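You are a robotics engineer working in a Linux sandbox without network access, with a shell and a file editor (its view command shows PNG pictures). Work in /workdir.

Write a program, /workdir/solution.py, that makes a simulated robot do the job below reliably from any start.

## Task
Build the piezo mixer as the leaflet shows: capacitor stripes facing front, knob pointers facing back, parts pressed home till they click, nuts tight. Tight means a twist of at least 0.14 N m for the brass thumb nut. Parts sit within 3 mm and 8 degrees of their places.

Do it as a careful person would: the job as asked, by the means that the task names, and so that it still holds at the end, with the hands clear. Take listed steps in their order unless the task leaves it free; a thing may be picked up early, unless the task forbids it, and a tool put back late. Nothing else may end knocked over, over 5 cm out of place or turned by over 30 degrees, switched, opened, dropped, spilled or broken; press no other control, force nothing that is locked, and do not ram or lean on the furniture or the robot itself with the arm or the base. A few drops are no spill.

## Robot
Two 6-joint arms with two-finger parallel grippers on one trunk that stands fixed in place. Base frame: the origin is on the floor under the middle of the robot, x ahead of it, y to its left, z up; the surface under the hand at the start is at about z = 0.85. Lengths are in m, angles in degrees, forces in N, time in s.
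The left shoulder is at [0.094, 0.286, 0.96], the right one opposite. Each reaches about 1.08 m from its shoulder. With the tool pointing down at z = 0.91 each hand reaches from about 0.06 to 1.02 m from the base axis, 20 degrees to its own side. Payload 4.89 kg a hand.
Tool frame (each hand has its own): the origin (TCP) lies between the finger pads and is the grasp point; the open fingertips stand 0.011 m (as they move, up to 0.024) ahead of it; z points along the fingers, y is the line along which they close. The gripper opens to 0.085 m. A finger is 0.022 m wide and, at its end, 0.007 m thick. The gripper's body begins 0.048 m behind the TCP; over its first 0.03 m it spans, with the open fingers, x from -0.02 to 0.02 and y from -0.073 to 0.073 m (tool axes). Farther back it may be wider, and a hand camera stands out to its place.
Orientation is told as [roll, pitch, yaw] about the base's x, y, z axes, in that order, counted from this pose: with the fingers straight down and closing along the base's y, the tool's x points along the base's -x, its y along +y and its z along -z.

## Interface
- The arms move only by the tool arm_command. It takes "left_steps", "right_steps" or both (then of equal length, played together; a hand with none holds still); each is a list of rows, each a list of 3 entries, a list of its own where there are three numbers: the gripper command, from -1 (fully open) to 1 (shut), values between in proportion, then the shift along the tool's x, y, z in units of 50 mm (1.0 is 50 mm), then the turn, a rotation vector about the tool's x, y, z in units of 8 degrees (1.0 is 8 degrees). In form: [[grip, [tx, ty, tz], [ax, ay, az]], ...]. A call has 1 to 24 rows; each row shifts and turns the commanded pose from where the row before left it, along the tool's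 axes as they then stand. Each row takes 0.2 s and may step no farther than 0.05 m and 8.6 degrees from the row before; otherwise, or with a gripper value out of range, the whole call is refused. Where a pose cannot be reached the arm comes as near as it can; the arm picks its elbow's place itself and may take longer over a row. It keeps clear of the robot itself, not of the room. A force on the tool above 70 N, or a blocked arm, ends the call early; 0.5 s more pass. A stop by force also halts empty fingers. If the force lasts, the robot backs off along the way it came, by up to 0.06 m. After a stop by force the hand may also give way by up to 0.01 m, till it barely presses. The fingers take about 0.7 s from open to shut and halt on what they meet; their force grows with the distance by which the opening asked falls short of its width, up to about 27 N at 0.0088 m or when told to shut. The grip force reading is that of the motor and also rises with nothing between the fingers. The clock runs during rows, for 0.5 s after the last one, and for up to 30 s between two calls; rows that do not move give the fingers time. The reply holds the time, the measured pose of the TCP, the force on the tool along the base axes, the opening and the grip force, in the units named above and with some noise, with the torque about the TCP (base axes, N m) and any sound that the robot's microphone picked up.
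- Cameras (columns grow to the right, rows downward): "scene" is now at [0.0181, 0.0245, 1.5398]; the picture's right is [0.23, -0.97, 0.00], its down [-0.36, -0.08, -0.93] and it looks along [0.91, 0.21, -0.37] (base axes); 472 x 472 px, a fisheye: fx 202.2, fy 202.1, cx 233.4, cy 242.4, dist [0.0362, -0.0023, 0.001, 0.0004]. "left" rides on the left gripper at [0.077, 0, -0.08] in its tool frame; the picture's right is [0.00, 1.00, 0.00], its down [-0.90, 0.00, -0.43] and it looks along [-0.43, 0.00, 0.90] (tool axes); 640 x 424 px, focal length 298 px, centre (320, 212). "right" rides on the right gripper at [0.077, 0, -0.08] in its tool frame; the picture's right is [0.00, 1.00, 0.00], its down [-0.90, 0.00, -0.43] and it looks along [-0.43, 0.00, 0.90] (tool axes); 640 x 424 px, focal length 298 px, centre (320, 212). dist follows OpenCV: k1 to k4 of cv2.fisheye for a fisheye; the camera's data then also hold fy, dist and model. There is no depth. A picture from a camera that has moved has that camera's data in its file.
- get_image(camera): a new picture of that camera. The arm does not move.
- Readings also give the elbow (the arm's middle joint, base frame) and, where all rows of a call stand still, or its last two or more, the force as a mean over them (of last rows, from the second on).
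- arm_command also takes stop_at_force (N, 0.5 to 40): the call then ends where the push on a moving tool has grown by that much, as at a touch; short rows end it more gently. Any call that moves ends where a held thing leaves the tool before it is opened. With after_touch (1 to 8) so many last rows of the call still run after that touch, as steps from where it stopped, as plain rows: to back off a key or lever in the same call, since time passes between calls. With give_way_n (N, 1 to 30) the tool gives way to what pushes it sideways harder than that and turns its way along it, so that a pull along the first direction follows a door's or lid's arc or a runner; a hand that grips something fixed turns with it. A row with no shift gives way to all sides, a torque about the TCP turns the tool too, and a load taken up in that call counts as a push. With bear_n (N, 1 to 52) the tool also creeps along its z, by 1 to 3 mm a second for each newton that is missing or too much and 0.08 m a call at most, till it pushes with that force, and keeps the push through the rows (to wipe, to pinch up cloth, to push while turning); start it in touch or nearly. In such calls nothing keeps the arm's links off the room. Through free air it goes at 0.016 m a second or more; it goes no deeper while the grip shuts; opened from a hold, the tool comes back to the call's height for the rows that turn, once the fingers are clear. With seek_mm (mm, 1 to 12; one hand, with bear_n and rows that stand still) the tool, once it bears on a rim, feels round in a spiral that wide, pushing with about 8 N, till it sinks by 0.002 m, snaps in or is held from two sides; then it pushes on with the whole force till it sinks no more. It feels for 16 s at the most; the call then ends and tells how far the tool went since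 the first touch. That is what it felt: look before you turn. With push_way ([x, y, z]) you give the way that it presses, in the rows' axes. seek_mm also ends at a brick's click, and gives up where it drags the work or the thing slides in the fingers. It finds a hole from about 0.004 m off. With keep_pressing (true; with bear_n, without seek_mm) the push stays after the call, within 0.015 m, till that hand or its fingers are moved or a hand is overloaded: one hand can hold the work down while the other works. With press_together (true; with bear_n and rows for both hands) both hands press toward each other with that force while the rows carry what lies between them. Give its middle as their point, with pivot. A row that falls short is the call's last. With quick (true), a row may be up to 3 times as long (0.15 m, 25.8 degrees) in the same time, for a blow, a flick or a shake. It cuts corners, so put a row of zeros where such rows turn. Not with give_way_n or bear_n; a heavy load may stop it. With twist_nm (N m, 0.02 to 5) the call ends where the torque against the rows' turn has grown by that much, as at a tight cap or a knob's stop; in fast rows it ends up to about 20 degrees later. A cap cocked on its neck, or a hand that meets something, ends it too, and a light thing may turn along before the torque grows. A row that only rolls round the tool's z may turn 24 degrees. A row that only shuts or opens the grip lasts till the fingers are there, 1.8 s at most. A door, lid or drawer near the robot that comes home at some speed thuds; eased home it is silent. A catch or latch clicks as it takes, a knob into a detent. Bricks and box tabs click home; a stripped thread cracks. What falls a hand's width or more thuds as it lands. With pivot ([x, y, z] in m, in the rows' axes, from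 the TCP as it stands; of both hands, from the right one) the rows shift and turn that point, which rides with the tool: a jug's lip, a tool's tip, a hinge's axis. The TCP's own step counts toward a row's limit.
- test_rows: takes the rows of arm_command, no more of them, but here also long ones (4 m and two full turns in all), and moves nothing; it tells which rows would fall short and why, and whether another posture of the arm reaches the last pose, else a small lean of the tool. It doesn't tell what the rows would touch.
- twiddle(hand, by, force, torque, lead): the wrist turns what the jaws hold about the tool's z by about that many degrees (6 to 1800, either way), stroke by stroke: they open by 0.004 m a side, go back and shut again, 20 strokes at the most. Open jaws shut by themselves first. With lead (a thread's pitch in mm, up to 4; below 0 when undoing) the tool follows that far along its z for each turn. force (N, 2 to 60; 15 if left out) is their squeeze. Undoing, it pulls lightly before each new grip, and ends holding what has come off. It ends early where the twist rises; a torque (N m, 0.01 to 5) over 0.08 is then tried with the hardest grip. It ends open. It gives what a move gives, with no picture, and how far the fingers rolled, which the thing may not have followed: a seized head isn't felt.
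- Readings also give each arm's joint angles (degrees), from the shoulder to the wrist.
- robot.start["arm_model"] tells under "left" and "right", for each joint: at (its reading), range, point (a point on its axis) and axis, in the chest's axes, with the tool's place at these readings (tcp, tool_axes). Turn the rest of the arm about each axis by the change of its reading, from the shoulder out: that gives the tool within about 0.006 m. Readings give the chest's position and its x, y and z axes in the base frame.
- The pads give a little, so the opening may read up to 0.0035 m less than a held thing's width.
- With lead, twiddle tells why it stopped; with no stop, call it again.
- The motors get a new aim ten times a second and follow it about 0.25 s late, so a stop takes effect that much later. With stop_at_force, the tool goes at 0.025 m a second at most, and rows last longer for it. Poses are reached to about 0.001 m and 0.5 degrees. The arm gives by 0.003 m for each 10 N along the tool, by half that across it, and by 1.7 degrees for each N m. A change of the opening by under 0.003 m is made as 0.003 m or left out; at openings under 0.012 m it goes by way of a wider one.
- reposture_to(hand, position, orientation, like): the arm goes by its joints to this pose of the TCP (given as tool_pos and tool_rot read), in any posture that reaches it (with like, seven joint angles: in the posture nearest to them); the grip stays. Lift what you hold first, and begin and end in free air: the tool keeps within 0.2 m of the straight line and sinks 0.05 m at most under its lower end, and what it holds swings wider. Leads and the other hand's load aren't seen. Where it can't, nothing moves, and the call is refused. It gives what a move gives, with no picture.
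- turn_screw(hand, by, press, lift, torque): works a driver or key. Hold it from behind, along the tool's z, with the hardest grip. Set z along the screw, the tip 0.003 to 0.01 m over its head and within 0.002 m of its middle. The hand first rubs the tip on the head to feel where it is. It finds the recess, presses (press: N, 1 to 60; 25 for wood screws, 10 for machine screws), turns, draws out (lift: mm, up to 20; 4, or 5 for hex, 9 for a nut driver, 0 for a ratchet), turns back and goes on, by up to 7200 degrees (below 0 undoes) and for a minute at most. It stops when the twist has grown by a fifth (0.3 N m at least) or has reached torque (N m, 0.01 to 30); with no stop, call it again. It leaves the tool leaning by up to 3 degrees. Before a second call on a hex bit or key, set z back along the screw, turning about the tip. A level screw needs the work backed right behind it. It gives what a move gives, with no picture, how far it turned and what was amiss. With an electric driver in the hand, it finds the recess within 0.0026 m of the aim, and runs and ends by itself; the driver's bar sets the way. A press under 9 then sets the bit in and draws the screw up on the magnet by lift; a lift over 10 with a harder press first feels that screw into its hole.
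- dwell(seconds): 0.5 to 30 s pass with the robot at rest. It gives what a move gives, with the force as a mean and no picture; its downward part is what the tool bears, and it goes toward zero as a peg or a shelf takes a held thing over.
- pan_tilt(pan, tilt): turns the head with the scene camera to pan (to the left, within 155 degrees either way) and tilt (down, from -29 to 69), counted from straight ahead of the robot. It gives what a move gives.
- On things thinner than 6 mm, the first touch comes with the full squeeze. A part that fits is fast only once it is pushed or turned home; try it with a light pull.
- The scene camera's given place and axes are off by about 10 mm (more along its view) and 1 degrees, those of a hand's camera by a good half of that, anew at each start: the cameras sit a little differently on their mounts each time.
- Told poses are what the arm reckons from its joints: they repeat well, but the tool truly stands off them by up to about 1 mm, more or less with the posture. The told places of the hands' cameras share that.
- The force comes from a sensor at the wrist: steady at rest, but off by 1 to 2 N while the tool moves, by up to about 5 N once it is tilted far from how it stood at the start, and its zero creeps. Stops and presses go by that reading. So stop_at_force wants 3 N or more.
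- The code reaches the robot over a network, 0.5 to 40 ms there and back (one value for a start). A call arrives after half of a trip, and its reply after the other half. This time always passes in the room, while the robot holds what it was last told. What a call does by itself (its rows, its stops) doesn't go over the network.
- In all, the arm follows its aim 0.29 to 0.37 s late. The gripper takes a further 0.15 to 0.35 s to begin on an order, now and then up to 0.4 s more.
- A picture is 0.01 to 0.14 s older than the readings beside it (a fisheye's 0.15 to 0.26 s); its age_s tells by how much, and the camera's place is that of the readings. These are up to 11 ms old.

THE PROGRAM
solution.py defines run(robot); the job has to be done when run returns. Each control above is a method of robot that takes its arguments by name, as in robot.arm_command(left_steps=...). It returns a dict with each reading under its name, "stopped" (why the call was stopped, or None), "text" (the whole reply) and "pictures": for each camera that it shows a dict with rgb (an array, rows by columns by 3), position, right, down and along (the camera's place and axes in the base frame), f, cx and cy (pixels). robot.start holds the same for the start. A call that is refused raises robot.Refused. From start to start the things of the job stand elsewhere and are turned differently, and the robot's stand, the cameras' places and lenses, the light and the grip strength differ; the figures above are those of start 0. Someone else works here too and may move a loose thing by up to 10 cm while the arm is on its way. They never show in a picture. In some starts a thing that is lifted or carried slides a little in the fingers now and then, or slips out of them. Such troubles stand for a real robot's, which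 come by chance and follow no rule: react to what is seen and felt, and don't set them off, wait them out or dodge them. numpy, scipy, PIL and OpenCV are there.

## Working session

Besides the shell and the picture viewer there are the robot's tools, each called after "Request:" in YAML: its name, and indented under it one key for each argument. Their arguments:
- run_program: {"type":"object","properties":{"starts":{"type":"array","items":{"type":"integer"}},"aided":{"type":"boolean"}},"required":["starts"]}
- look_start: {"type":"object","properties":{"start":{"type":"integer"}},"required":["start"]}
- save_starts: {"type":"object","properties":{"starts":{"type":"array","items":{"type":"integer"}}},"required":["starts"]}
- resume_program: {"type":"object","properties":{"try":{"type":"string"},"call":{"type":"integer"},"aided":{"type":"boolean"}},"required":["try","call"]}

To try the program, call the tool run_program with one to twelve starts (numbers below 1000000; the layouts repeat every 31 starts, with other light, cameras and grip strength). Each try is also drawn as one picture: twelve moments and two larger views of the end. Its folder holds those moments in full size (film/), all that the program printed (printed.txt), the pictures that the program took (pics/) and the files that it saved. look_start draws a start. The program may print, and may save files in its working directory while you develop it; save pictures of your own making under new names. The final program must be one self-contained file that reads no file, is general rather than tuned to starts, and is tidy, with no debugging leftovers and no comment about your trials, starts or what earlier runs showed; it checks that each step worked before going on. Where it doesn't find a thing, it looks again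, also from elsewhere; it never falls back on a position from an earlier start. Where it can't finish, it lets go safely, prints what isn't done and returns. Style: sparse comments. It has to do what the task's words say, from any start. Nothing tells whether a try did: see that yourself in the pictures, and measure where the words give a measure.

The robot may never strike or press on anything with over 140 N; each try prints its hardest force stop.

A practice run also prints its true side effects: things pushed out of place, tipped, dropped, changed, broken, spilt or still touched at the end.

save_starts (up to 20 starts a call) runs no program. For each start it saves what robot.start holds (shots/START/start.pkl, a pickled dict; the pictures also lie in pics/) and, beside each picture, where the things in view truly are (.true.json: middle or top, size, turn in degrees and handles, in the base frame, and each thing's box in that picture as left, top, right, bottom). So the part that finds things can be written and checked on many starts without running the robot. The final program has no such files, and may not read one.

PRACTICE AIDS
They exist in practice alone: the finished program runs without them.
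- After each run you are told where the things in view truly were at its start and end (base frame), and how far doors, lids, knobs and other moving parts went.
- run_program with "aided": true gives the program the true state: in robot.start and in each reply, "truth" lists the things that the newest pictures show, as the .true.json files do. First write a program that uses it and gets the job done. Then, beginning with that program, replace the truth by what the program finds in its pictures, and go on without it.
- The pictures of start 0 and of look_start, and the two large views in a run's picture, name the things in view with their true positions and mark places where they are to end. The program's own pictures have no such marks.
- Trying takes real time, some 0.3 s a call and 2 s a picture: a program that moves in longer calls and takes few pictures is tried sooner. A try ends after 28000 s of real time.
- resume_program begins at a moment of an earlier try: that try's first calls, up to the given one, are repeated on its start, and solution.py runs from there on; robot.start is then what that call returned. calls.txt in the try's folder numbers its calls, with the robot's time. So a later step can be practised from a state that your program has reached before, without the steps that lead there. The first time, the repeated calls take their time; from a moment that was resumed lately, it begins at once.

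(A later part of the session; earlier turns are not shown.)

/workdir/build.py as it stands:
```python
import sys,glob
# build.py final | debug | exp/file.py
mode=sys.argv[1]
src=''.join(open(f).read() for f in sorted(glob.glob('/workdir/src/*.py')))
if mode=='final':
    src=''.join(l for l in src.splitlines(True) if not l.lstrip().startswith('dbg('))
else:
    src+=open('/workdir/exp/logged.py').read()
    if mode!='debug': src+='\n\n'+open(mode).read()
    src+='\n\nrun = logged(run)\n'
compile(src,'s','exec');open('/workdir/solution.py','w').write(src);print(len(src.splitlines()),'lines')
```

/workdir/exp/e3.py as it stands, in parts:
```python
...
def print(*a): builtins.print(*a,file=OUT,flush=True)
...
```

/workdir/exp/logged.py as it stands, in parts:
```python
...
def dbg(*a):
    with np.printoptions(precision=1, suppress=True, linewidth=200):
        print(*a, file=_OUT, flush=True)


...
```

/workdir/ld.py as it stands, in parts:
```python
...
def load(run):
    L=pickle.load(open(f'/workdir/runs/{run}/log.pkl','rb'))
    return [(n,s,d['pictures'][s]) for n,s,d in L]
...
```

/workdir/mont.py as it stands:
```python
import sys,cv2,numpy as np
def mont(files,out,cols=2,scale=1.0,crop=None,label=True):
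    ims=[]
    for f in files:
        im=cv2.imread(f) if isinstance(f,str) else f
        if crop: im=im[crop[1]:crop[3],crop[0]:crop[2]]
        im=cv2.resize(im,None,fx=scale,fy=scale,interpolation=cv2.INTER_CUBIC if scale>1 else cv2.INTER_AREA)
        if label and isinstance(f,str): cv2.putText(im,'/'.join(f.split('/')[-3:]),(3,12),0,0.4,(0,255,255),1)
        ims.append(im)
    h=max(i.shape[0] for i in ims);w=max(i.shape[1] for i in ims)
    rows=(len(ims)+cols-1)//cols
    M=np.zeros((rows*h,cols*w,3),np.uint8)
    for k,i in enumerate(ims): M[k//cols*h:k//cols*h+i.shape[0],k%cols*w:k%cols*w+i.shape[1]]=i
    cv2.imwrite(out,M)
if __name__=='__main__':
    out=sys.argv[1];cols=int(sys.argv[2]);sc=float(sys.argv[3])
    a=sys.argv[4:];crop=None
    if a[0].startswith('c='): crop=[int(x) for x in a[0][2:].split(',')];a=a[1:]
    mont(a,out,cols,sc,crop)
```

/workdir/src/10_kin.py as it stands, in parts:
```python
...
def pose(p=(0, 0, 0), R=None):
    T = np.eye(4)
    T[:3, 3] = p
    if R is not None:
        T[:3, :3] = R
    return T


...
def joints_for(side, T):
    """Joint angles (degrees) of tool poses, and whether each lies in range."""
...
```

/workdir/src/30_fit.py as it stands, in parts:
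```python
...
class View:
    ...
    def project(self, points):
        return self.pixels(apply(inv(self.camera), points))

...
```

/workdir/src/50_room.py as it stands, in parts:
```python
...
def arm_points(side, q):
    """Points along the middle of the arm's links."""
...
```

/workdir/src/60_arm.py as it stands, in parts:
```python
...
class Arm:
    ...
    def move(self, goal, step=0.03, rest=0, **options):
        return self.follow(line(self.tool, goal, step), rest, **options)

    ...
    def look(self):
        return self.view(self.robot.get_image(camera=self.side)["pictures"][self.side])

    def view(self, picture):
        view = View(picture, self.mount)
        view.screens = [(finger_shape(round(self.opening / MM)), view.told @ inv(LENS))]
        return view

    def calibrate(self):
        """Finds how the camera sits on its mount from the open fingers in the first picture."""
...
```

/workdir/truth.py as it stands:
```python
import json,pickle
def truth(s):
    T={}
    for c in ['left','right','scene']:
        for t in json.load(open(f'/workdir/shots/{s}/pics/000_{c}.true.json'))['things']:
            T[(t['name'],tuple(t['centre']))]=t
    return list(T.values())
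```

```bash
cd /workdir && cat exp/e4b.py; cat exp/p0.py; cat ld.py; cat fake.py; cat exp/e5.py; ls exp tmp runs start0/pics
```

```text
P0={k:np.array(v) for k,v in P0.items()}
CH=Shape(chassis_solids(),2,20);CT=pose((0.6445,0.1802,0.85),rot(EZ,-2.8))
def at(xy,z,yaw=0): return pose((xy[0]*MM,xy[1]*MM,z*MM),rot(EZ,yaw))
K={'battery':(battery_solids(),Grasps(flat_pinches(EY,26,(0,0,10)),8),8.5,[at(BATTERY_BAY,BOARD)],7),
   'cap0':(capacitor_solids(),Grasps(round_pinches(21.3,(0,0,13)),8),3,[at(CAP_SOCKETS[0],SOCKET_TOP)],7),
   'module':(module_solids(),Grasps(flat_pinches(EY,27.8,(0,0,8))+flat_pinches(EX,27.8,(0,0,8)),8),2.5,[at(MODULE_SOCKET,SOCKET_TOP,90)],7),
   'panel':(panel_solids(),Grasps(flat_pinches(EY,29.4,(0,6.5,12))+flat_pinches(EX,52,(0,6.5,12)),8),5,[at((0,0),POST_TOP-.4)],13),
   'cap1':(capacitor_solids(),)}
for c in COLOURS: K[c]=(card_solids(c),Grasps(flat_pinches(EX,11.6,(0,0,19)),7),4,[at((CHANNEL_X[c],0),SLOT_TOP,y) for y in (0,180)],8)
for i in range(4): K[f'nut{i}']=(nut_solids(),Grasps(round_pinches(20,(0,0,5)),3),2,[at(POSTS[i],POST_TOP+1.6,y) for y in range(0,360,45)],10)
for c in ('red','yellow'): K['k'+c]=(knob_solids(c),Grasps(round_pinches(19,(0,0,8)),5),3,[at(SHAFTS[c],61.5)],10)
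SH={k:Shape(v[0],1.5,4) for k,v in K.items()}
FOAM=(Shape([box(0,0,110,130,0,22,'pink')],50,50),pose((.765,.475,.85)))
FOAM=(Shape([box(-22,0,66,125,0,14,'pink'),box(33,0,44,125,0,24,'pink')],50,50),pose((.755,.478,.85)))
LEAF=(Shape([box(15+i*30,0,30,420,0,52*(i+1),'white') for i in range(6)],200,200),pose((1.0,.22,.85)))
def relief(without=None): return Relief([(CH,CT),FOAM,LEAF]+[(SH[k],P0[k]) for k in P0 if k!=without],.63)
def travel(A,goal,rel,load=None):
    q,ok=joints_for(A.side,goal);path=rel.transit(A.side,A.joints,q[0],A.opening,load)
    if path is None: raise Trouble('no path')
    if not A.follow(path): raise Trouble('stopped')
    dbg('travel err',gap_between(A.tool,goal))
def hover(A,T,rel,w,load,low):
    for h in np.arange(low,.2,.01):
        if not joints_for(A.side,shifted(T,(h+.01)*EZ))[1][0] or rel.headroom(shifted(T,h*EZ),w,load)[0]>.015: break
    return shifted(T,h*EZ)
def mm(T): return np.r_[T[:3,3]/MM,rotvec(T[:3,:3])]
def plan(A,k,rel):
    S,G,floor,seats,depth=K[k]
    extra=(lambda h:np.where(h[:,2,2]<-.9999,0,np.inf)) if 'nut' in k or k in COLOURS else None
    return plan_carry(A,G,P0[k],[CT@s for s in seats],([] if k in COLOURS else [table_floor(P0[k])])+[(EZ,floor*MM)],rel,extra=extra)
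SIDEG=Grasps(flat_pinches(EY,38.3,(0,0,15)),8)
def flat(sign): return np.array([sign*EZ,np.cross(EY,sign*EZ),EY]).T
SPOT=np.array([.42,.05,.8558])
def pick(A,k,c,rel):
    sh=SH[k];full=relief()
    A.set_opening(c.width+2*FINGER_GAP)
    travel(A,hover(A,P0[k]@c.grasp,full,c.width+.01,None,.05),full)
    v=A.look();R=P0[k][:3,:3];B=np.kron(np.eye(2),R)
    T,q=fit_edges([v],sh,P0[k],B.T@spread([3,3,.3],[.2,.2,4])@B,(4,2.5,1.5,1));dbg('table fit',(T[:3,3]-P0[k][:3,3])/MM,rotvec(T[:3,:3]@R.T),round(q,2))
    A.move(shifted(T@c.grasp,.012*EZ),stop_at_force=8);A.move(T@c.grasp,.003,stop_at_force=6)
    A.jaws(0);held=inv(A.tool)@T;load=apply(held,sh.points[::3])
    A.move(hover(A,A.tool,rel,c.width,load,.03));return held,load
def relay(A,B,k):
    rel=relief(k);sign=np.sign(P0[k][2,0])
    c=plan_carry(A,SIDEG,P0[k],[pose(SPOT,flat(sign))],[table_floor(P0[k])],rel);dbg('relay',c.cost,mm(c.grasp))
    held,load=pick(A,k,c,rel);goal=c.end@inv(held)
    travel(A,hover(A,goal,rel,c.width,load,.03),rel,load);A.look()
    A.move(shifted(goal,.008*EZ));A.move(shifted(goal,-.003*EZ),.002,stop_at_force=4);P0[k]=c.end.copy();P0[k][:2,3]=(A.tool@held)[:2,3];dbg('down',(A.tool@held)[:3,3]/MM)
    A.jaws(c.width+.008);A.move(shifted(A.tool,.05*EZ));travel(A,pose((.42,.33,1.05),rot(EZ,60)@DOWN),relief())
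    H=pose(SPOT+(0,0,.08),rot(EX,45)@flat(sign))
    c=plan_carry(B,SIDEG,P0[k],[H],[table_floor(P0[k])],rel,extra=lambda h:np.where(np.abs(h[:,0,2])>.9999,0,np.inf));dbg('give',c.cost,mm(c.grasp))
    held,load=pick(B,k,c,rel);travel(B,H@inv(held),rel,load);B.look();P0[k]=B.tool@held
def take(A,B,k,c,rel):
    sh=SH[k];A.set_opening(c.width+.014);g=P0[k]@c.grasp
    travel(A,g@pose((0,0,-.06)),rel);v=A.look();R=P0[k][:3,:3]
    T,q=fit_edges([v],sh,P0[k],spread(2,2),(4,2.5,1.5,1),[(finger_shape(38),B.tool)]);dbg('air fit',(T[:3,3]-P0[k][:3,3])/MM,rotvec(T[:3,:3]@R.T),round(q,2))
    A.move(T@c.grasp,stop_at_force=6);A.look();A.jaws(0);B.read(A.robot.arm_command(right_steps=[[1,[0,0,0],[0,0,0]]]));B.look()
    held=inv(A.tool)@T;load=apply(held,sh.points[::3])
    B.jaws(.052);B.move(B.tool@pose((0,0,-.05)),stop_at_force=6);B.move(pose((.4,-.25,1.05),B.tool[:3,:3]));travel(B,pose((.4,-.3,1.1),DOWN),rel)
    return held,load
def part(A,B,k,probes,finish):
    dbg('=====',k);S,G,floor,seats,depth=K[k];sh=SH[k];rel=relief(k)
    if k in COLOURS: relay(A,B,k)
    c=plan(A,k,rel)
    if c is None: dbg('no plan');return
    seat=inv(CT)@c.end;dbg('cost',c.cost,'grasp',mm(c.grasp),'seat',mm(seat))
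    held,load=take(A,B,k,c,rel) if k in COLOURS else pick(A,k,c,rel)
    travel(A,hover(A,CT@seat@inv(held),rel,c.width,load,depth*MM+.012),rel,load)
    for it in range(2):
        v=A.look();tool=A.tool;W=np.kron(np.eye(2),held[:3,:3])
        T,q=fit_edges([v],sh,tool@held,W.T@spread([2,1,1.],[.5,3,.5 if 'k'!=k[0] and 'cap' not in k else 4])@W,(4,2.5,1.5,1));dbg('hand fit',(inv(tool)@T-held)[:3,3]/MM,rotvec((inv(tool)@T@inv(held))[:3,:3]),round(q,2));held=inv(tool)@T
        scr=[(sh,T)]+[(SH[j],P0[j]) for j in DONE]
        C,q=fit_edges([v],CH,CT,spread([2,2,1.5],[.2,.2,1]),(3,2,1.2,.8),scr);dbg('chassis fit',mm(inv(CT)@C),round(q,2))
        if k[0] in 'nk':
            PT,q=fit_edges([v],SH['panel'],P0['panel'],spread([2,2,1.5],[.2,.2,1]),(3,2,1.2,.8),[(sh,T)]);dbg('panel fit',mm(inv(C)@PT),round(q,2))
        goal=C@seat@inv(held)
        if it==0: A.move(shifted(goal,(depth+5)*MM*EZ))
    up=lambda:(inv(C@seat)@A.tool@held)[:3,3]/MM
    for dx,dy,yaw in probes:
        g=C@seat@at((dx,dy),0,yaw)@inv(held)
        A.move(shifted(g,(depth+3)*MM*EZ));A.move(shifted(g,.0025*EZ),.001,stop_at_force=4)
        dbg('  PROBE',dx,dy,yaw,'->',up());A.move(shifted(A.tool,(depth+3-up()[2])*MM*EZ),.004)
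    A.move(shifted(goal,(depth+3)*MM*EZ));A.move(shifted(goal,(depth+2)*MM*EZ))
    finish(A,up,goal);A.look()
    A.jaws(c.width+2*RELEASE_GAP);P0[k]=CT@seat;DONE.append(k)
    A.move(hover(A,A.tool,relief(),c.width+.007,None,.045),stop_at_force=8);v=A.look()
    T,q=fit_edges([v],sh,C@seat,spread(2,2),(3,2,1.2,.8));dbg('after',mm(inv(C@seat)@T),round(q,2))
DONE=[]
def steps(A,up,goal):
    for f in (3,6,10,15,20,26):
        A.press(f,rest=4);dbg('  PRESS',f,up())
def seek(A,up,goal):
    A.move(shifted(A.tool,(.002,.0015,0)));A.press(22,seek_mm=4);dbg('  SEEK',up())
def plain(A,up,goal):
    A.press(22,rest=8);dbg('  PRESS',up())
def soft(A,up,goal):
    A.press(5,rest=8);dbg('  PRESS',up());A.press(12,rest=6);dbg('  PRESS',up())
def screw(**k):
    def f(A,up,goal):
        A.press(3,rest=4);dbg('  PRESS',up())
        for i in range(4):
            r=A.robot.twiddle(hand=A.side,**k);A.read(r);dbg('  TW',up())
            if 'twist' in (r['stopped'] or '') or 'torque' in (r['stopped'] or ''): break
            if up()[2]<-1: break
    return f
def run(robot):
    A,B=Arm(robot,'left'),Arm(robot,'right');A.calibrate();B.calibrate()
    B.move(pose((.35,-.45,1.25),DOWN))
    for k,probes,fin in (('battery',[(0,2.5,0),(0,1.2,0),(2,0,0),(0,0,5)],steps),
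        ('cap0',[(3.5,0,0),(2.5,0,0),(1.5,0,0),(0,0,25),(0,0,12)],steps),
        ('module',[(3,0,0),(2,0,0),(0,0,10)],seek),
        ('yellow',[(3,0,0),(2,0,0),(0,3,0),(0,0,8)],steps),('green',[],seek),('red',[],plain),('blue',[],plain),
        ('panel',[(2.5,0,0),(1.5,0,0)],soft),
        ('nut0',[(2,0,0),(0,0,0)],screw(by=720,lead=0.8,torque=.2)),('nut1',[],screw(by=720,lead=1.5,torque=.2)),
        ('kred',[(3,0,0),(2,0,0),(1,0,0),(0,0,20)],steps),('kyellow',[],seek)):
        try: part(A,B,k,probes,fin)
        except Trouble as e:
            dbg('TROUBLE',e);A.move(shifted(A.tool,.05*EZ));A.jaws(.05)
P0={'battery': [[-0.49682, 0.86785, 0.0, 0.57217], [-0.86785, -0.49682, 0.0, 0.44981], [0.0, 0.0, 1.0, 0.85], [0.0, 0.0, 0.0, 1.0]], 'cap0': [[0.02825, 0.9996, -0.00052, 0.71975], [-0.9996, 0.02825, 0.00272, 0.51847], [0.00273, 0.00044, 1.0, 0.8631], [0.0, 0.0, 0.0, 1.0]], 'cap1': [[0.38593, 0.01774, -0.92236, 0.65571], [-0.92161, -0.03708, -0.38633, 0.37889], [-0.04106, 0.99915, 0.00204, 0.86032], [0.0, 0.0, 0.0, 1.0]], 'module': [[0.29522, 0.95543, 0.0, 0.52832], [-0.95543, 0.29522, 0.0, 0.38508], [0.0, 0.0, 1.0, 0.857], [0.0, 0.0, 0.0, 1.0]], 'red': [[-0.0, -0.32707, 0.945, 0.54094], [-0.0, 0.945, 0.32707, 0.53486], [-1.0, 0.0, 0.0, 0.8558], [0.0, 0.0, 0.0, 1.0]], 'yellow': [[-0.0, -0.96069, 0.27763, 0.57933], [-0.0, 0.27763, 0.96069, 0.30343], [-1.0, 0.0, 0.0, 0.8558], [0.0, 0.0, 0.0, 1.0]], 'green': [[-0.0, 0.06728, -0.99773, 0.74927], [-0.0, -0.99773, -0.06728, 0.33564], [-1.0, 0.0, -0.0, 0.8558], [0.0, 0.0, 0.0, 1.0]], 'blue': [[-0.0, 0.87412, 0.48571, 0.86472], [-0.0, 0.48571, -0.87412, 0.51812], [-1.0, -0.0, -0.0, 0.8558], [0.0, 0.0, 0.0, 1.0]], 'nut0': [[1.0, 0.0, 0.0, 0.63], [0.0, 1.0, 0.0, 0.041], [0.0, 0.0, 1.0, 0.85], [0.0, 0.0, 0.0, 1.0]], 'nut1': [[1.0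, 0.0, 0.0, 0.692], [0.0, 1.0, 0.0, 0.069], [0.0, 0.0, 1.0, 0.85], [0.0, 0.0, 0.0, 1.0]], 'nut2': [[1.0, 0.0, 0.0, 0.62], [0.0, 1.0, 0.0, -0.042], [0.0, 0.0, 1.0, 0.85], [0.0, 0.0, 0.0, 1.0]], 'nut3': [[1.0, 0.0, 0.0, 0.68], [0.0, 1.0, 0.0, -0.054], [0.0, 0.0, 1.0, 0.85], [0.0, 0.0, 0.0, 1.0]], 'kred': [[0.88295, -0.46947, 0.0, 0.75], [0.46947, 0.88295, 0.0, 0.059], [0.0, 0.0, 1.0, 0.85], [0.0, 0.0, 0.0, 1.0]], 'kyellow': [[-0.97437, -0.22495, 0.0, 0.793], [0.22495, -0.97437, 0.0, -0.032], [0.0, 0.0, 1.0, 0.85], [0.0, 0.0, 0.0, 1.0]], 'panel': [[0.0, 1.0, 0.0, 0.899], [-1.0, 0.0, 0.0, 0.227], [0.0, 0.0, 1.0, 0.8616], [0.0, 0.0, 0.0, 1.0]]}
import pickle,numpy as np,cv2
def load(run):
    L=pickle.load(open(f'/workdir/runs/{run}/log.pkl','rb'))
    return [(n,s,d['pictures'][s]) for n,s,d in L]
def bgr(p): return np.ascontiguousarray(p['rgb'][:,:,::-1])
import glob
def calls(run): return pickle.load(open(glob.glob(f'/workdir/runs/{run}')[0]+'/log.pkl','rb'))
def pics(run):
    """list of (call number, side, picture, last readings, truth)"""
    out=[];last=None
    for n,(name,k,r) in enumerate(calls(run)):
        if 'left_tool_pos' in r: last=r
        if name in('get_image','start'):
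            for s,p in r['pictures'].items():
                if s!='scene': out.append((n,s,p,last,r.get('truth')))
    return out
"""kinematic stand-in for dry runs: blank pictures, no contact"""
from dev import *
class Fake:
    class Refused(Exception): pass
    def __init__(s,start):
        s.start=start;s.T={};s.w={};s.t=0;s.calls=0
        for h in SIDE:
            s.T[h]=pose(start[h+'_tool_pos'],Rotation.from_euler('xyz',start[h+'_tool_rot'],degrees=True).as_matrix()@DOWN);s.w[h]=.085
    def reply(s):
        r={'stopped':None,'text':'','time':round(s.t,1),'pictures':{}}
        for h in SIDE:
            q,ok=joints_for(h,s.T[h]);q=q[0]
            r.update({h+'_tool_pos':s.T[h][:3,3].round(4).tolist(),h+'_tool_rot':Rotation.from_matrix(s.T[h][:3,:3]@DOWN.T).as_euler('xyz',degrees=True).tolist(),h+'_joint angles':[q[0],q[1],0,*q[2:]],h+'_gripper_width':s.w[h],h+'_force':[0,0,0],h+'_gripper_force':0})
        return r
    def arm_command(s,left_steps=None,right_steps=None,**k):
        s.calls+=1
        for h,rows in (('left',left_steps),('right',right_steps)):
            if not rows: continue
            assert len(rows)<=24
            for g,t,a in rows:
                assert np.linalg.norm(t)<=1.0001 and np.linalg.norm(a)*8<=8.6,(t,a)
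                s.T[h]=s.T[h]@pose(np.array(t)*.05,rot(np.array(a),8));s.w[h]=max(.02,.0425*(1-g));s.t+=.2
        s.t+=.5;return s.reply()
    def twiddle(s,**k): r=s.reply();r['stopped']='twist';return r
    def get_image(s,camera):
        C=s.T[camera]@LENS;p=dict(s.start['pictures'][camera]);p.update(position=C[:3,3],right=C[:3,0],down=C[:3,1],along=C[:3,2],rgb=np.zeros((424,640,3),'u1'))
        return {'pictures':{camera:p},'stopped':None,'text':''}
def run(robot):
    A,B=Arm(robot,'left'),Arm(robot,'right')
    R=rot(EY,-25)@DOWN
    def cam(c): return pose(np.array(c)-R@LENS[:3,3],R)
    B.move(cam((.5,-.06,1.23)));B.look();B.move(cam((.8,-.06,1.23)));B.look();B.move(pose((.4,-.35,1.2),DOWN))
    A.move(cam((.5,.34,1.23)));A.look();A.move(cam((.82,.36,1.23)));A.look()
exp:
base.py
e1.py
e2.py
e3.py
e4.py
e4b.py
e5.py
logged.py
p0.py

runs:
003_start0
004_start0
005_start0
006_start0
007_start1
007_start11
007_start2
007_start3
007_start7
007_start9

start0/pics:
000_left.json
000_left.png
000_right.json
000_right.png
000_scene.json
000_scene.png

tmp:
M0.npy
a.png
b.png
c.png
c1.py
dry
g.py
g2.py
h.py
he0.npy
ms.pkl
p0.pkl
r.py
t.py
```

View /workdir/shots/0/pics/000_left.png

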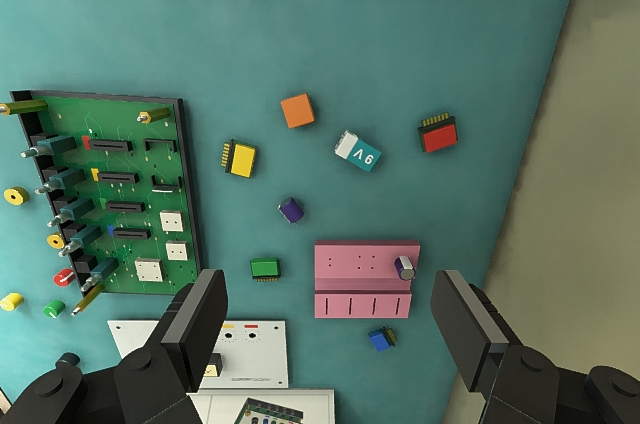

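View /workdir/shots/0/pics/000_right.png

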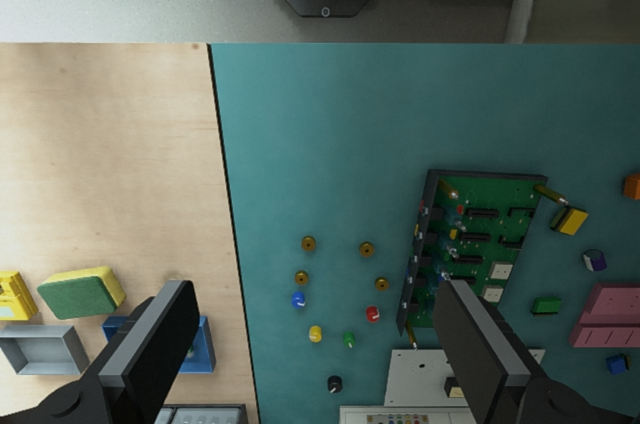

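View /workdir/shots/0/pics/000_scene.png

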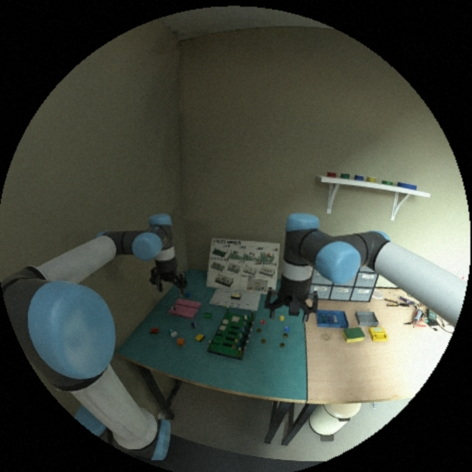

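```bash
cd /workdir && cat > tmp/t.py <<'E'
from dev import *
from truth import truth
rows={}
for s in range(31):
    st=pickle.load(open(f'shots/{s}/start.pkl','rb'));T=truth(s)
    lf=[t for t in T if 'leaflet' in t['name']]
    c=np.array(lf[0]['centre']) if lf else np.full(3,np.nan)
    print(s,'leaf',c[:2],'L',np.array(st['left_tool_pos']),st['left_tool_rot'][2],'R',np.array(st['right_tool_pos']),st['right_tool_rot'][2],len(T))
    for t in T: rows.setdefault(t['name'],[]).append(np.array(t['centre'])-c*[1,1,0])
for k,v in rows.items(): v=np.array(v);print(k,len(v),np.nanmin(v,0),np.nanmax(v,0))
print(truth(0)[0])
E
PYTHONPATH=/workdir:$PYTHONPATH python tmp/t.py
```

```text
0 leaf [nan nan] L [0.57 0.41 1.1 ] 0.0 R [ 0.47 -0.03  1.15] 0.0 16
1 leaf [nan nan] L [0.34 0.44 1.14] -0.1 R [0.47 0.02 1.11] 0.0 16
2 leaf [nan nan] L [0.46 0.32 1.13] -0.2 R [ 0.54 -0.14  1.14] 0.0 16
3 leaf [nan nan] L [0.54 0.34 1.18] 0.0 R [ 0.46 -0.11  1.19] 0.0 16
4 leaf [nan nan] L [0.55 0.43 1.18] 0.1 R [0.39 0.02 1.18] 0.0 16
5 leaf [nan nan] L [0.53 0.34 1.11] 0.0 R [ 0.47 -0.07  1.19] 0.0 16
6 leaf [nan nan] L [0.57 0.38 1.16] 0.0 R [ 0.46 -0.11  1.18] 0.0 16
7 leaf [nan nan] L [0.42 0.37 1.15] -0.1 R [ 0.55 -0.12  1.1 ] -0.1 16
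8 leaf [nan nan] L [0.41 0.43 1.2 ] -0.1 R [ 0.47 -0.02  1.15] 0.0 16
9 leaf [nan nan] L [0.42 0.37 1.19] 0.1 R [ 0.55 -0.12  1.13] 0.0 16
10 leaf [nan nan] L [0.46 0.32 1.2 ] 0.0 R [ 0.47 -0.08  1.19] 0.0 16
11 leaf [nan nan] L [0.45 0.33 1.16] -0.1 R [ 0.47 -0.03  1.16] 0.0 16
12 leaf [nan nan] L [0.48 0.35 1.18] 0.0 R [ 0.39 -0.03  1.19] -0.1 16
13 leaf [nan nan] L [0.55 0.41 1.19] 0.0 R [ 0.47 -0.02  1.13] 0.0 16
14 leaf [nan nan] L [0.57 0.39 1.2 ] 0.0 R [ 0.54 -0.13  1.11] -0.1 16
15 leaf [nan nan] L [0.42 0.38 1.1 ] 0.0 R [ 0.47 -0.01  1.11] 0.0 16
16 leaf [nan nan] L [0.59 0.43 1.16] 0.0 R [ 0.55 -0.11  1.13] -0.1 16
17 leaf [nan nan] L [0.48 0.4  1.2 ] 0.0 R [ 0.47 -0.06  1.13] 0.0 16
18 leaf [nan nan] L [0.5  0.43 1.18] 0.0 R [ 0.47 -0.05  1.14] 0.0 16
19 leaf [nan nan] L [0.36 0.43 1.14] 0.0 R [0.47 0.05 1.14] 0.0 16
20 leaf [nan nan] L [0.44 0.48 1.12] 0.0 R [ 0.39 -0.04  1.19] 0.0 16
21 leaf [nan nan] L [0.43 0.36 1.13] 0.0 R [ 0.41 -0.55  1.11] 0.0 16
22 leaf [nan nan] L [0.47 0.3  1.14] 0.0 R [ 0.55 -0.11  1.11] 0.0 16
23 leaf [nan nan] L [0.43 0.37 1.17] 0.0 R [0.47 0.   1.14] 0.0 16
24 leaf [nan nan] L [0.53 0.32 1.16] 0.0 R [ 0.55 -0.12  1.14] -0.1 16
25 leaf [nan nan] L [0.49 0.55 1.18] -0.1 R [0.39 0.01 1.2 ] 0.0 16
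26 leaf [nan nan] L [0.61 0.49 1.12] -0.1 R [ 0.47 -0.05  1.18] 0.0 16
27 leaf [nan nan] L [0.54 0.42 1.17] 0.0 R [ 0.47 -0.07  1.13] -0.1 16
28 leaf [nan nan] L [0.46 0.32 1.11] 0.0 R [ 0.47 -0.06  1.13] 0.0 16
29 leaf [nan nan] L [0.48 0.38 1.11] 0.0 R [ 0.47 -0.07  1.13] 0.0 16
30 leaf [nan nan] L [0.58 0.4  1.18] 0.0 R [ 0.47 -0.08  1.14] 0.0 16
mixer chassis 31 [nan nan nan] [nan nan nan]
mixer panel 31 [nan nan nan] [nan nan nan]
block battery 30 [nan nan nan] [nan nan nan]
purple capacitor 60 [nan nan nan] [nan nan nan]
orange output module 30 [nan nan nan] [nan nan nan]
red channel card 30 [nan nan nan] [nan nan nan]
yellow channel card 30 [nan nan nan] [nan nan nan]
green channel card 29 [nan nan nan] [nan nan nan]
blue channel card 31 [nan nan nan] [nan nan nan]
brass thumb nut 122 [nan nan nan] [nan nan nan]
red level knob 30 [nan nan nan] [nan nan nan]
yellow level knob 31 [nan nan nan] [nan nan nan]
green level knob 8 [nan nan nan] [nan nan nan]
blue level knob 3 [nan nan nan] [nan nan nan]
{'name': 'mixer chassis', 'centre': [0.643, 0.18, 0.887], 'size': [0.26, 0.15, 0.074], 'yaw': -3.0, 'tilt': 0, 'foot_top_z': [0.85, 0.924], 'box': [206, 305, 256, 360]}/workdir/tmp/t.py:10: RuntimeWarning: All-NaN slice encountered
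  for k,v in rows.items(): v=np.array(v);print(k,len(v),np.nanmin(v,0),np.nanmax(v,0))
```

```bash
cd /workdir && cat > tmp/t.py <<'E'
from dev import *
from truth import truth
for s in range(31):
    T=truth(s);o=[]
    for t in T:
        n=t['name']
        if ('card' in n and abs(t['tilt']-90)>1) or ('card' not in n and t['tilt']>1) or (t['foot_top_z'][0]>.852 and 'capac' not in n): o.append((n.split()[0],t['tilt'],t['foot_top_z'],t['yaw']))
    if o: print(s,o)
for t in truth(0)[1:12]: print(t)
E
PYTHONPATH=/workdir:$PYTHONPATH python tmp/t.py
```

```text
0 [('mixer', 0, [0.862, 0.883], -90.0), ('purple', 90, [0.85, 0.872], 18.0)]
1 [('mixer', 0, [0.862, 0.883], -91.0)]
2 [('mixer', 0, [0.862, 0.883], -87.0), ('purple', 90, [0.85, 0.872], -67.0)]
3 [('mixer', 2, [0.856, 0.887], 90.0), ('purple', 90, [0.846, 0.876], -164.0)]
4 [('mixer', 0, [0.862, 0.883], -87.0)]
5 [('mixer', 0, [0.862, 0.883], -90.0)]
6 [('mixer', 0, [0.862, 0.883], -90.0)]
7 [('mixer', 0, [0.862, 0.883], -91.0), ('yellow', 39, [0.853, 0.888], 173.0)]
8 [('mixer', 0, [0.862, 0.883], -90.0)]
9 [('mixer', 0, [0.862, 0.883], -90.0), ('yellow', 77, [0.853, 0.883], 3.0)]
10 [('mixer', 0, [0.862, 0.883], -92.0)]
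11 [('mixer', 0, [0.862, 0.883], -91.0), ('orange', 7, [0.854, 0.881], -175.0)]
12 [('mixer', 0, [0.862, 0.883], -90.0), ('yellow', 106, [0.85, 0.872], -93.0)]
13 [('mixer', 0, [0.862, 0.883], -92.0)]
14 [('mixer', 0, [0.862, 0.883], -91.0), ('purple', 90, [0.846, 0.876], -86.0)]
15 [('mixer', 0, [0.862, 0.883], -92.0)]
16 [('mixer', 0, [0.862, 0.883], -90.0)]
17 [('mixer', 0, [0.862, 0.883], -89.0)]
18 [('mixer', 0, [0.862, 0.883], -90.0)]
19 [('mixer', 0, [0.862, 0.883], -92.0), ('purple', 90, [0.85, 0.872], 88.0)]
20 [('mixer', 0, [0.862, 0.883], -90.0), ('purple', 90, [0.85, 0.872], 95.0)]
21 [('mixer', 0, [0.862, 0.883], -90.0)]
22 [('mixer', 0, [0.862, 0.883], -96.0)]
23 [('mixer', 0, [0.862, 0.883], 95.0)]
24 [('mixer', 0, [0.862, 0.883], -90.0)]
25 [('mixer', 0, [0.862, 0.883], -99.0)]
26 [('mixer', 0, [0.862, 0.883], -85.0)]
27 [('mixer', 0, [0.862, 0.883], -90.0)]
28 [('mixer', 0, [0.862, 0.883], -90.0)]
29 [('mixer', 0, [0.862, 0.883], -88.0)]
30 [('mixer', 0, [0.862, 0.883], -93.0), ('purple', 90, [0.85, 0.872], 26.0), ('yellow', 107, [0.855, 0.877], -6.0)]
{'name': 'mixer panel', 'centre': [0.899, 0.227, 0.872], 'size': [0.26, 0.15, 0.021], 'yaw': -90.0, 'tilt': 0, 'foot_top_z': [0.862, 0.883], 'box': [209, 289, 261, 311]}
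{'name': 'block battery', 'centre': [0.571, 0.449, 0.859], 'size': [0.048, 0.026, 0.017], 'yaw': -119.0, 'tilt': 0, 'foot_top_z': [0.85, 0.867], 'box': [167, 328, 178, 339]}
{'name': 'purple capacitor', 'centre': [0.719, 0.518, 0.873], 'size': [0.022, 0.022, 0.032], 'yaw': -90.0, 'tilt': 0, 'foot_top_z': [0.857, 0.889]}
{'name': 'purple capacitor', 'centre': [0.647, 0.375, 0.861], 'size': [0.022, 0.022, 0.032], 'yaw': 18.0, 'tilt': 90, 'foot_top_z': [0.85, 0.872]}
{'name': 'orange output module', 'centre': [0.528, 0.385, 0.862], 'size': [0.028, 0.028, 0.024], 'yaw': -73.0, 'tilt': 0, 'foot_top_z': [0.85, 0.873], 'box': [177, 339, 185, 346]}
{'name': 'red channel card', 'centre': [0.55, 0.538, 0.856], 'size': [0.012, 0.04, 0.036], 'yaw': -160.0, 'tilt': 90, 'foot_top_z': [0.85, 0.862], 'box': [150, 327, 160, 335]}
{'name': 'yellow channel card', 'centre': [0.582, 0.313, 0.856], 'size': [0.012, 0.04, 0.036], 'yaw': -106.0, 'tilt': 90, 'foot_top_z': [0.85, 0.862], 'box': [195, 334, 206, 343]}
{'name': 'green channel card', 'centre': [0.739, 0.335, 0.856], 'size': [0.012, 0.04, 0.036], 'yaw': 3.0, 'tilt': 90, 'foot_top_z': [0.85, 0.862], 'box': [204, 313, 212, 318]}
{'name': 'blue channel card', 'centre': [0.868, 0.509, 0.856], 'size': [0.012, 0.04, 0.036], 'yaw': 119.0, 'tilt': 90, 'foot_top_z': [0.85, 0.862]}
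{'name': 'brass thumb nut', 'centre': [0.63, 0.041, 0.855], 'size': [0.021, 0.02, 0.01], 'yaw': 75.0, 'tilt': 0, 'foot_top_z': [0.85, 0.86]}
{'name': 'brass thumb nut', 'centre': [0.62, -0.042, 0.855], 'size': [0.021, 0.02, 0.01], 'yaw': -121.0, 'tilt': 0, 'foot_top_z': [0.85, 0.86]}
```

```bash
cd /workdir && cat > exp/e6.py <<'E'
def run(robot):
    A,B=Arm(robot,'left'),Arm(robot,'right');A.calibrate()
    v=A.view(robot.start['pictures']['left']);c=cv2.GaussianBlur(v.rgb,(0,0),1.5)+1
    a,b=np.log(c[...,0]/c[...,1]),np.log(c[...,2]/c[...,1]);m=((a<-.25)&(abs(b)<.3)&(c[...,1]>35)).astype('u1')
    G=np.stack(np.meshgrid(np.arange(.1,1.3,.005),np.arange(-.5,1,.005),[TABLE],indexing='ij'),-1)[:,:,0]
    h=cv2.remap(m,v.project(G).astype('f4'),None,cv2.INTER_NEAREST)
    wall=G[0,np.flatnonzero(h.sum(0)>20)[-1],1];dbg('wall',wall*1000)
    for arm,y in ((B,wall-.63),(A,wall-.27)):
        for x,lean in ((.72,15),(.58,0),(.36,0)):
            arm.move(pose((x,y,1.13),rot(EY,-lean)@DOWN),.045);arm.look()
        if arm is B: B.move(pose((.35,-.38,1.13),DOWN),.045)
E
python build.py exp/e6.py && cat > tmp/t.py <<'E'
from dev import *
for side,ys in (('right',(-.045,.105)),('left',(.315,.465))):
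  for y in ys:
    for x,lean in ((.72,15),(.58,0),(.36,0)):
        q,ok=joints_for(side,pose((x,y,1.13),rot(EY,-lean)@DOWN));print(side,y,x,q[0],ok,arm_points(side,q)[0,:,1].max()-y)
E
PYTHONPATH=/workdir:$PYTHONPATH python tmp/t.py
```

```text
824 lines
right -0.045 0.72 [ 21.17  28.61  60.45 103.09  95.36  20.51] [ True] 0.010509435501794673
right -0.045 0.58 [23.73 18.53 70.15 88.68 90.   23.73] [ True] 0.01207423320227436
right -0.045 0.36 [35.14 -4.14 95.88 91.74 90.   35.14] [ True] 0.017266365496174295
right 0.105 0.72 [31.61 45.58 32.05 90.48 97.8  30.73] [ True] 0.01533024061808172
right 0.105 0.58 [34.83 34.29 46.78 81.07 90.   34.83] [ True] 0.017132669949769544
right 0.105 0.36 [47.45 13.28 76.96 90.24 90.   47.45] [ True] 0.02210118417502445
left 0.315 0.72 [ -2.79  14.22  80.76 109.97  89.28  -2.7 ] [ True] 0.14211538390531314
left 0.315 0.58 [-3.22  2.9  88.92 91.82 90.   -3.22] [ True] 0.14115989628505282
left 0.315 0.36 [ -5.64 -28.37 112.8   84.43  90.    -5.64] [ True] 0.1364507250429401
left 0.465 0.72 [-17.23  13.13  81.98 109.47  85.6  -16.68] [ True] 0.11169876890624758
left 0.465 0.58 [-19.82   1.71  90.17  91.87  90.   -19.82] [ True] 0.10437979545693171
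left 0.465 0.36 [-34.74 -30.71 113.88  83.17  90.   -34.74] [ True] 0.06379761721068605
```

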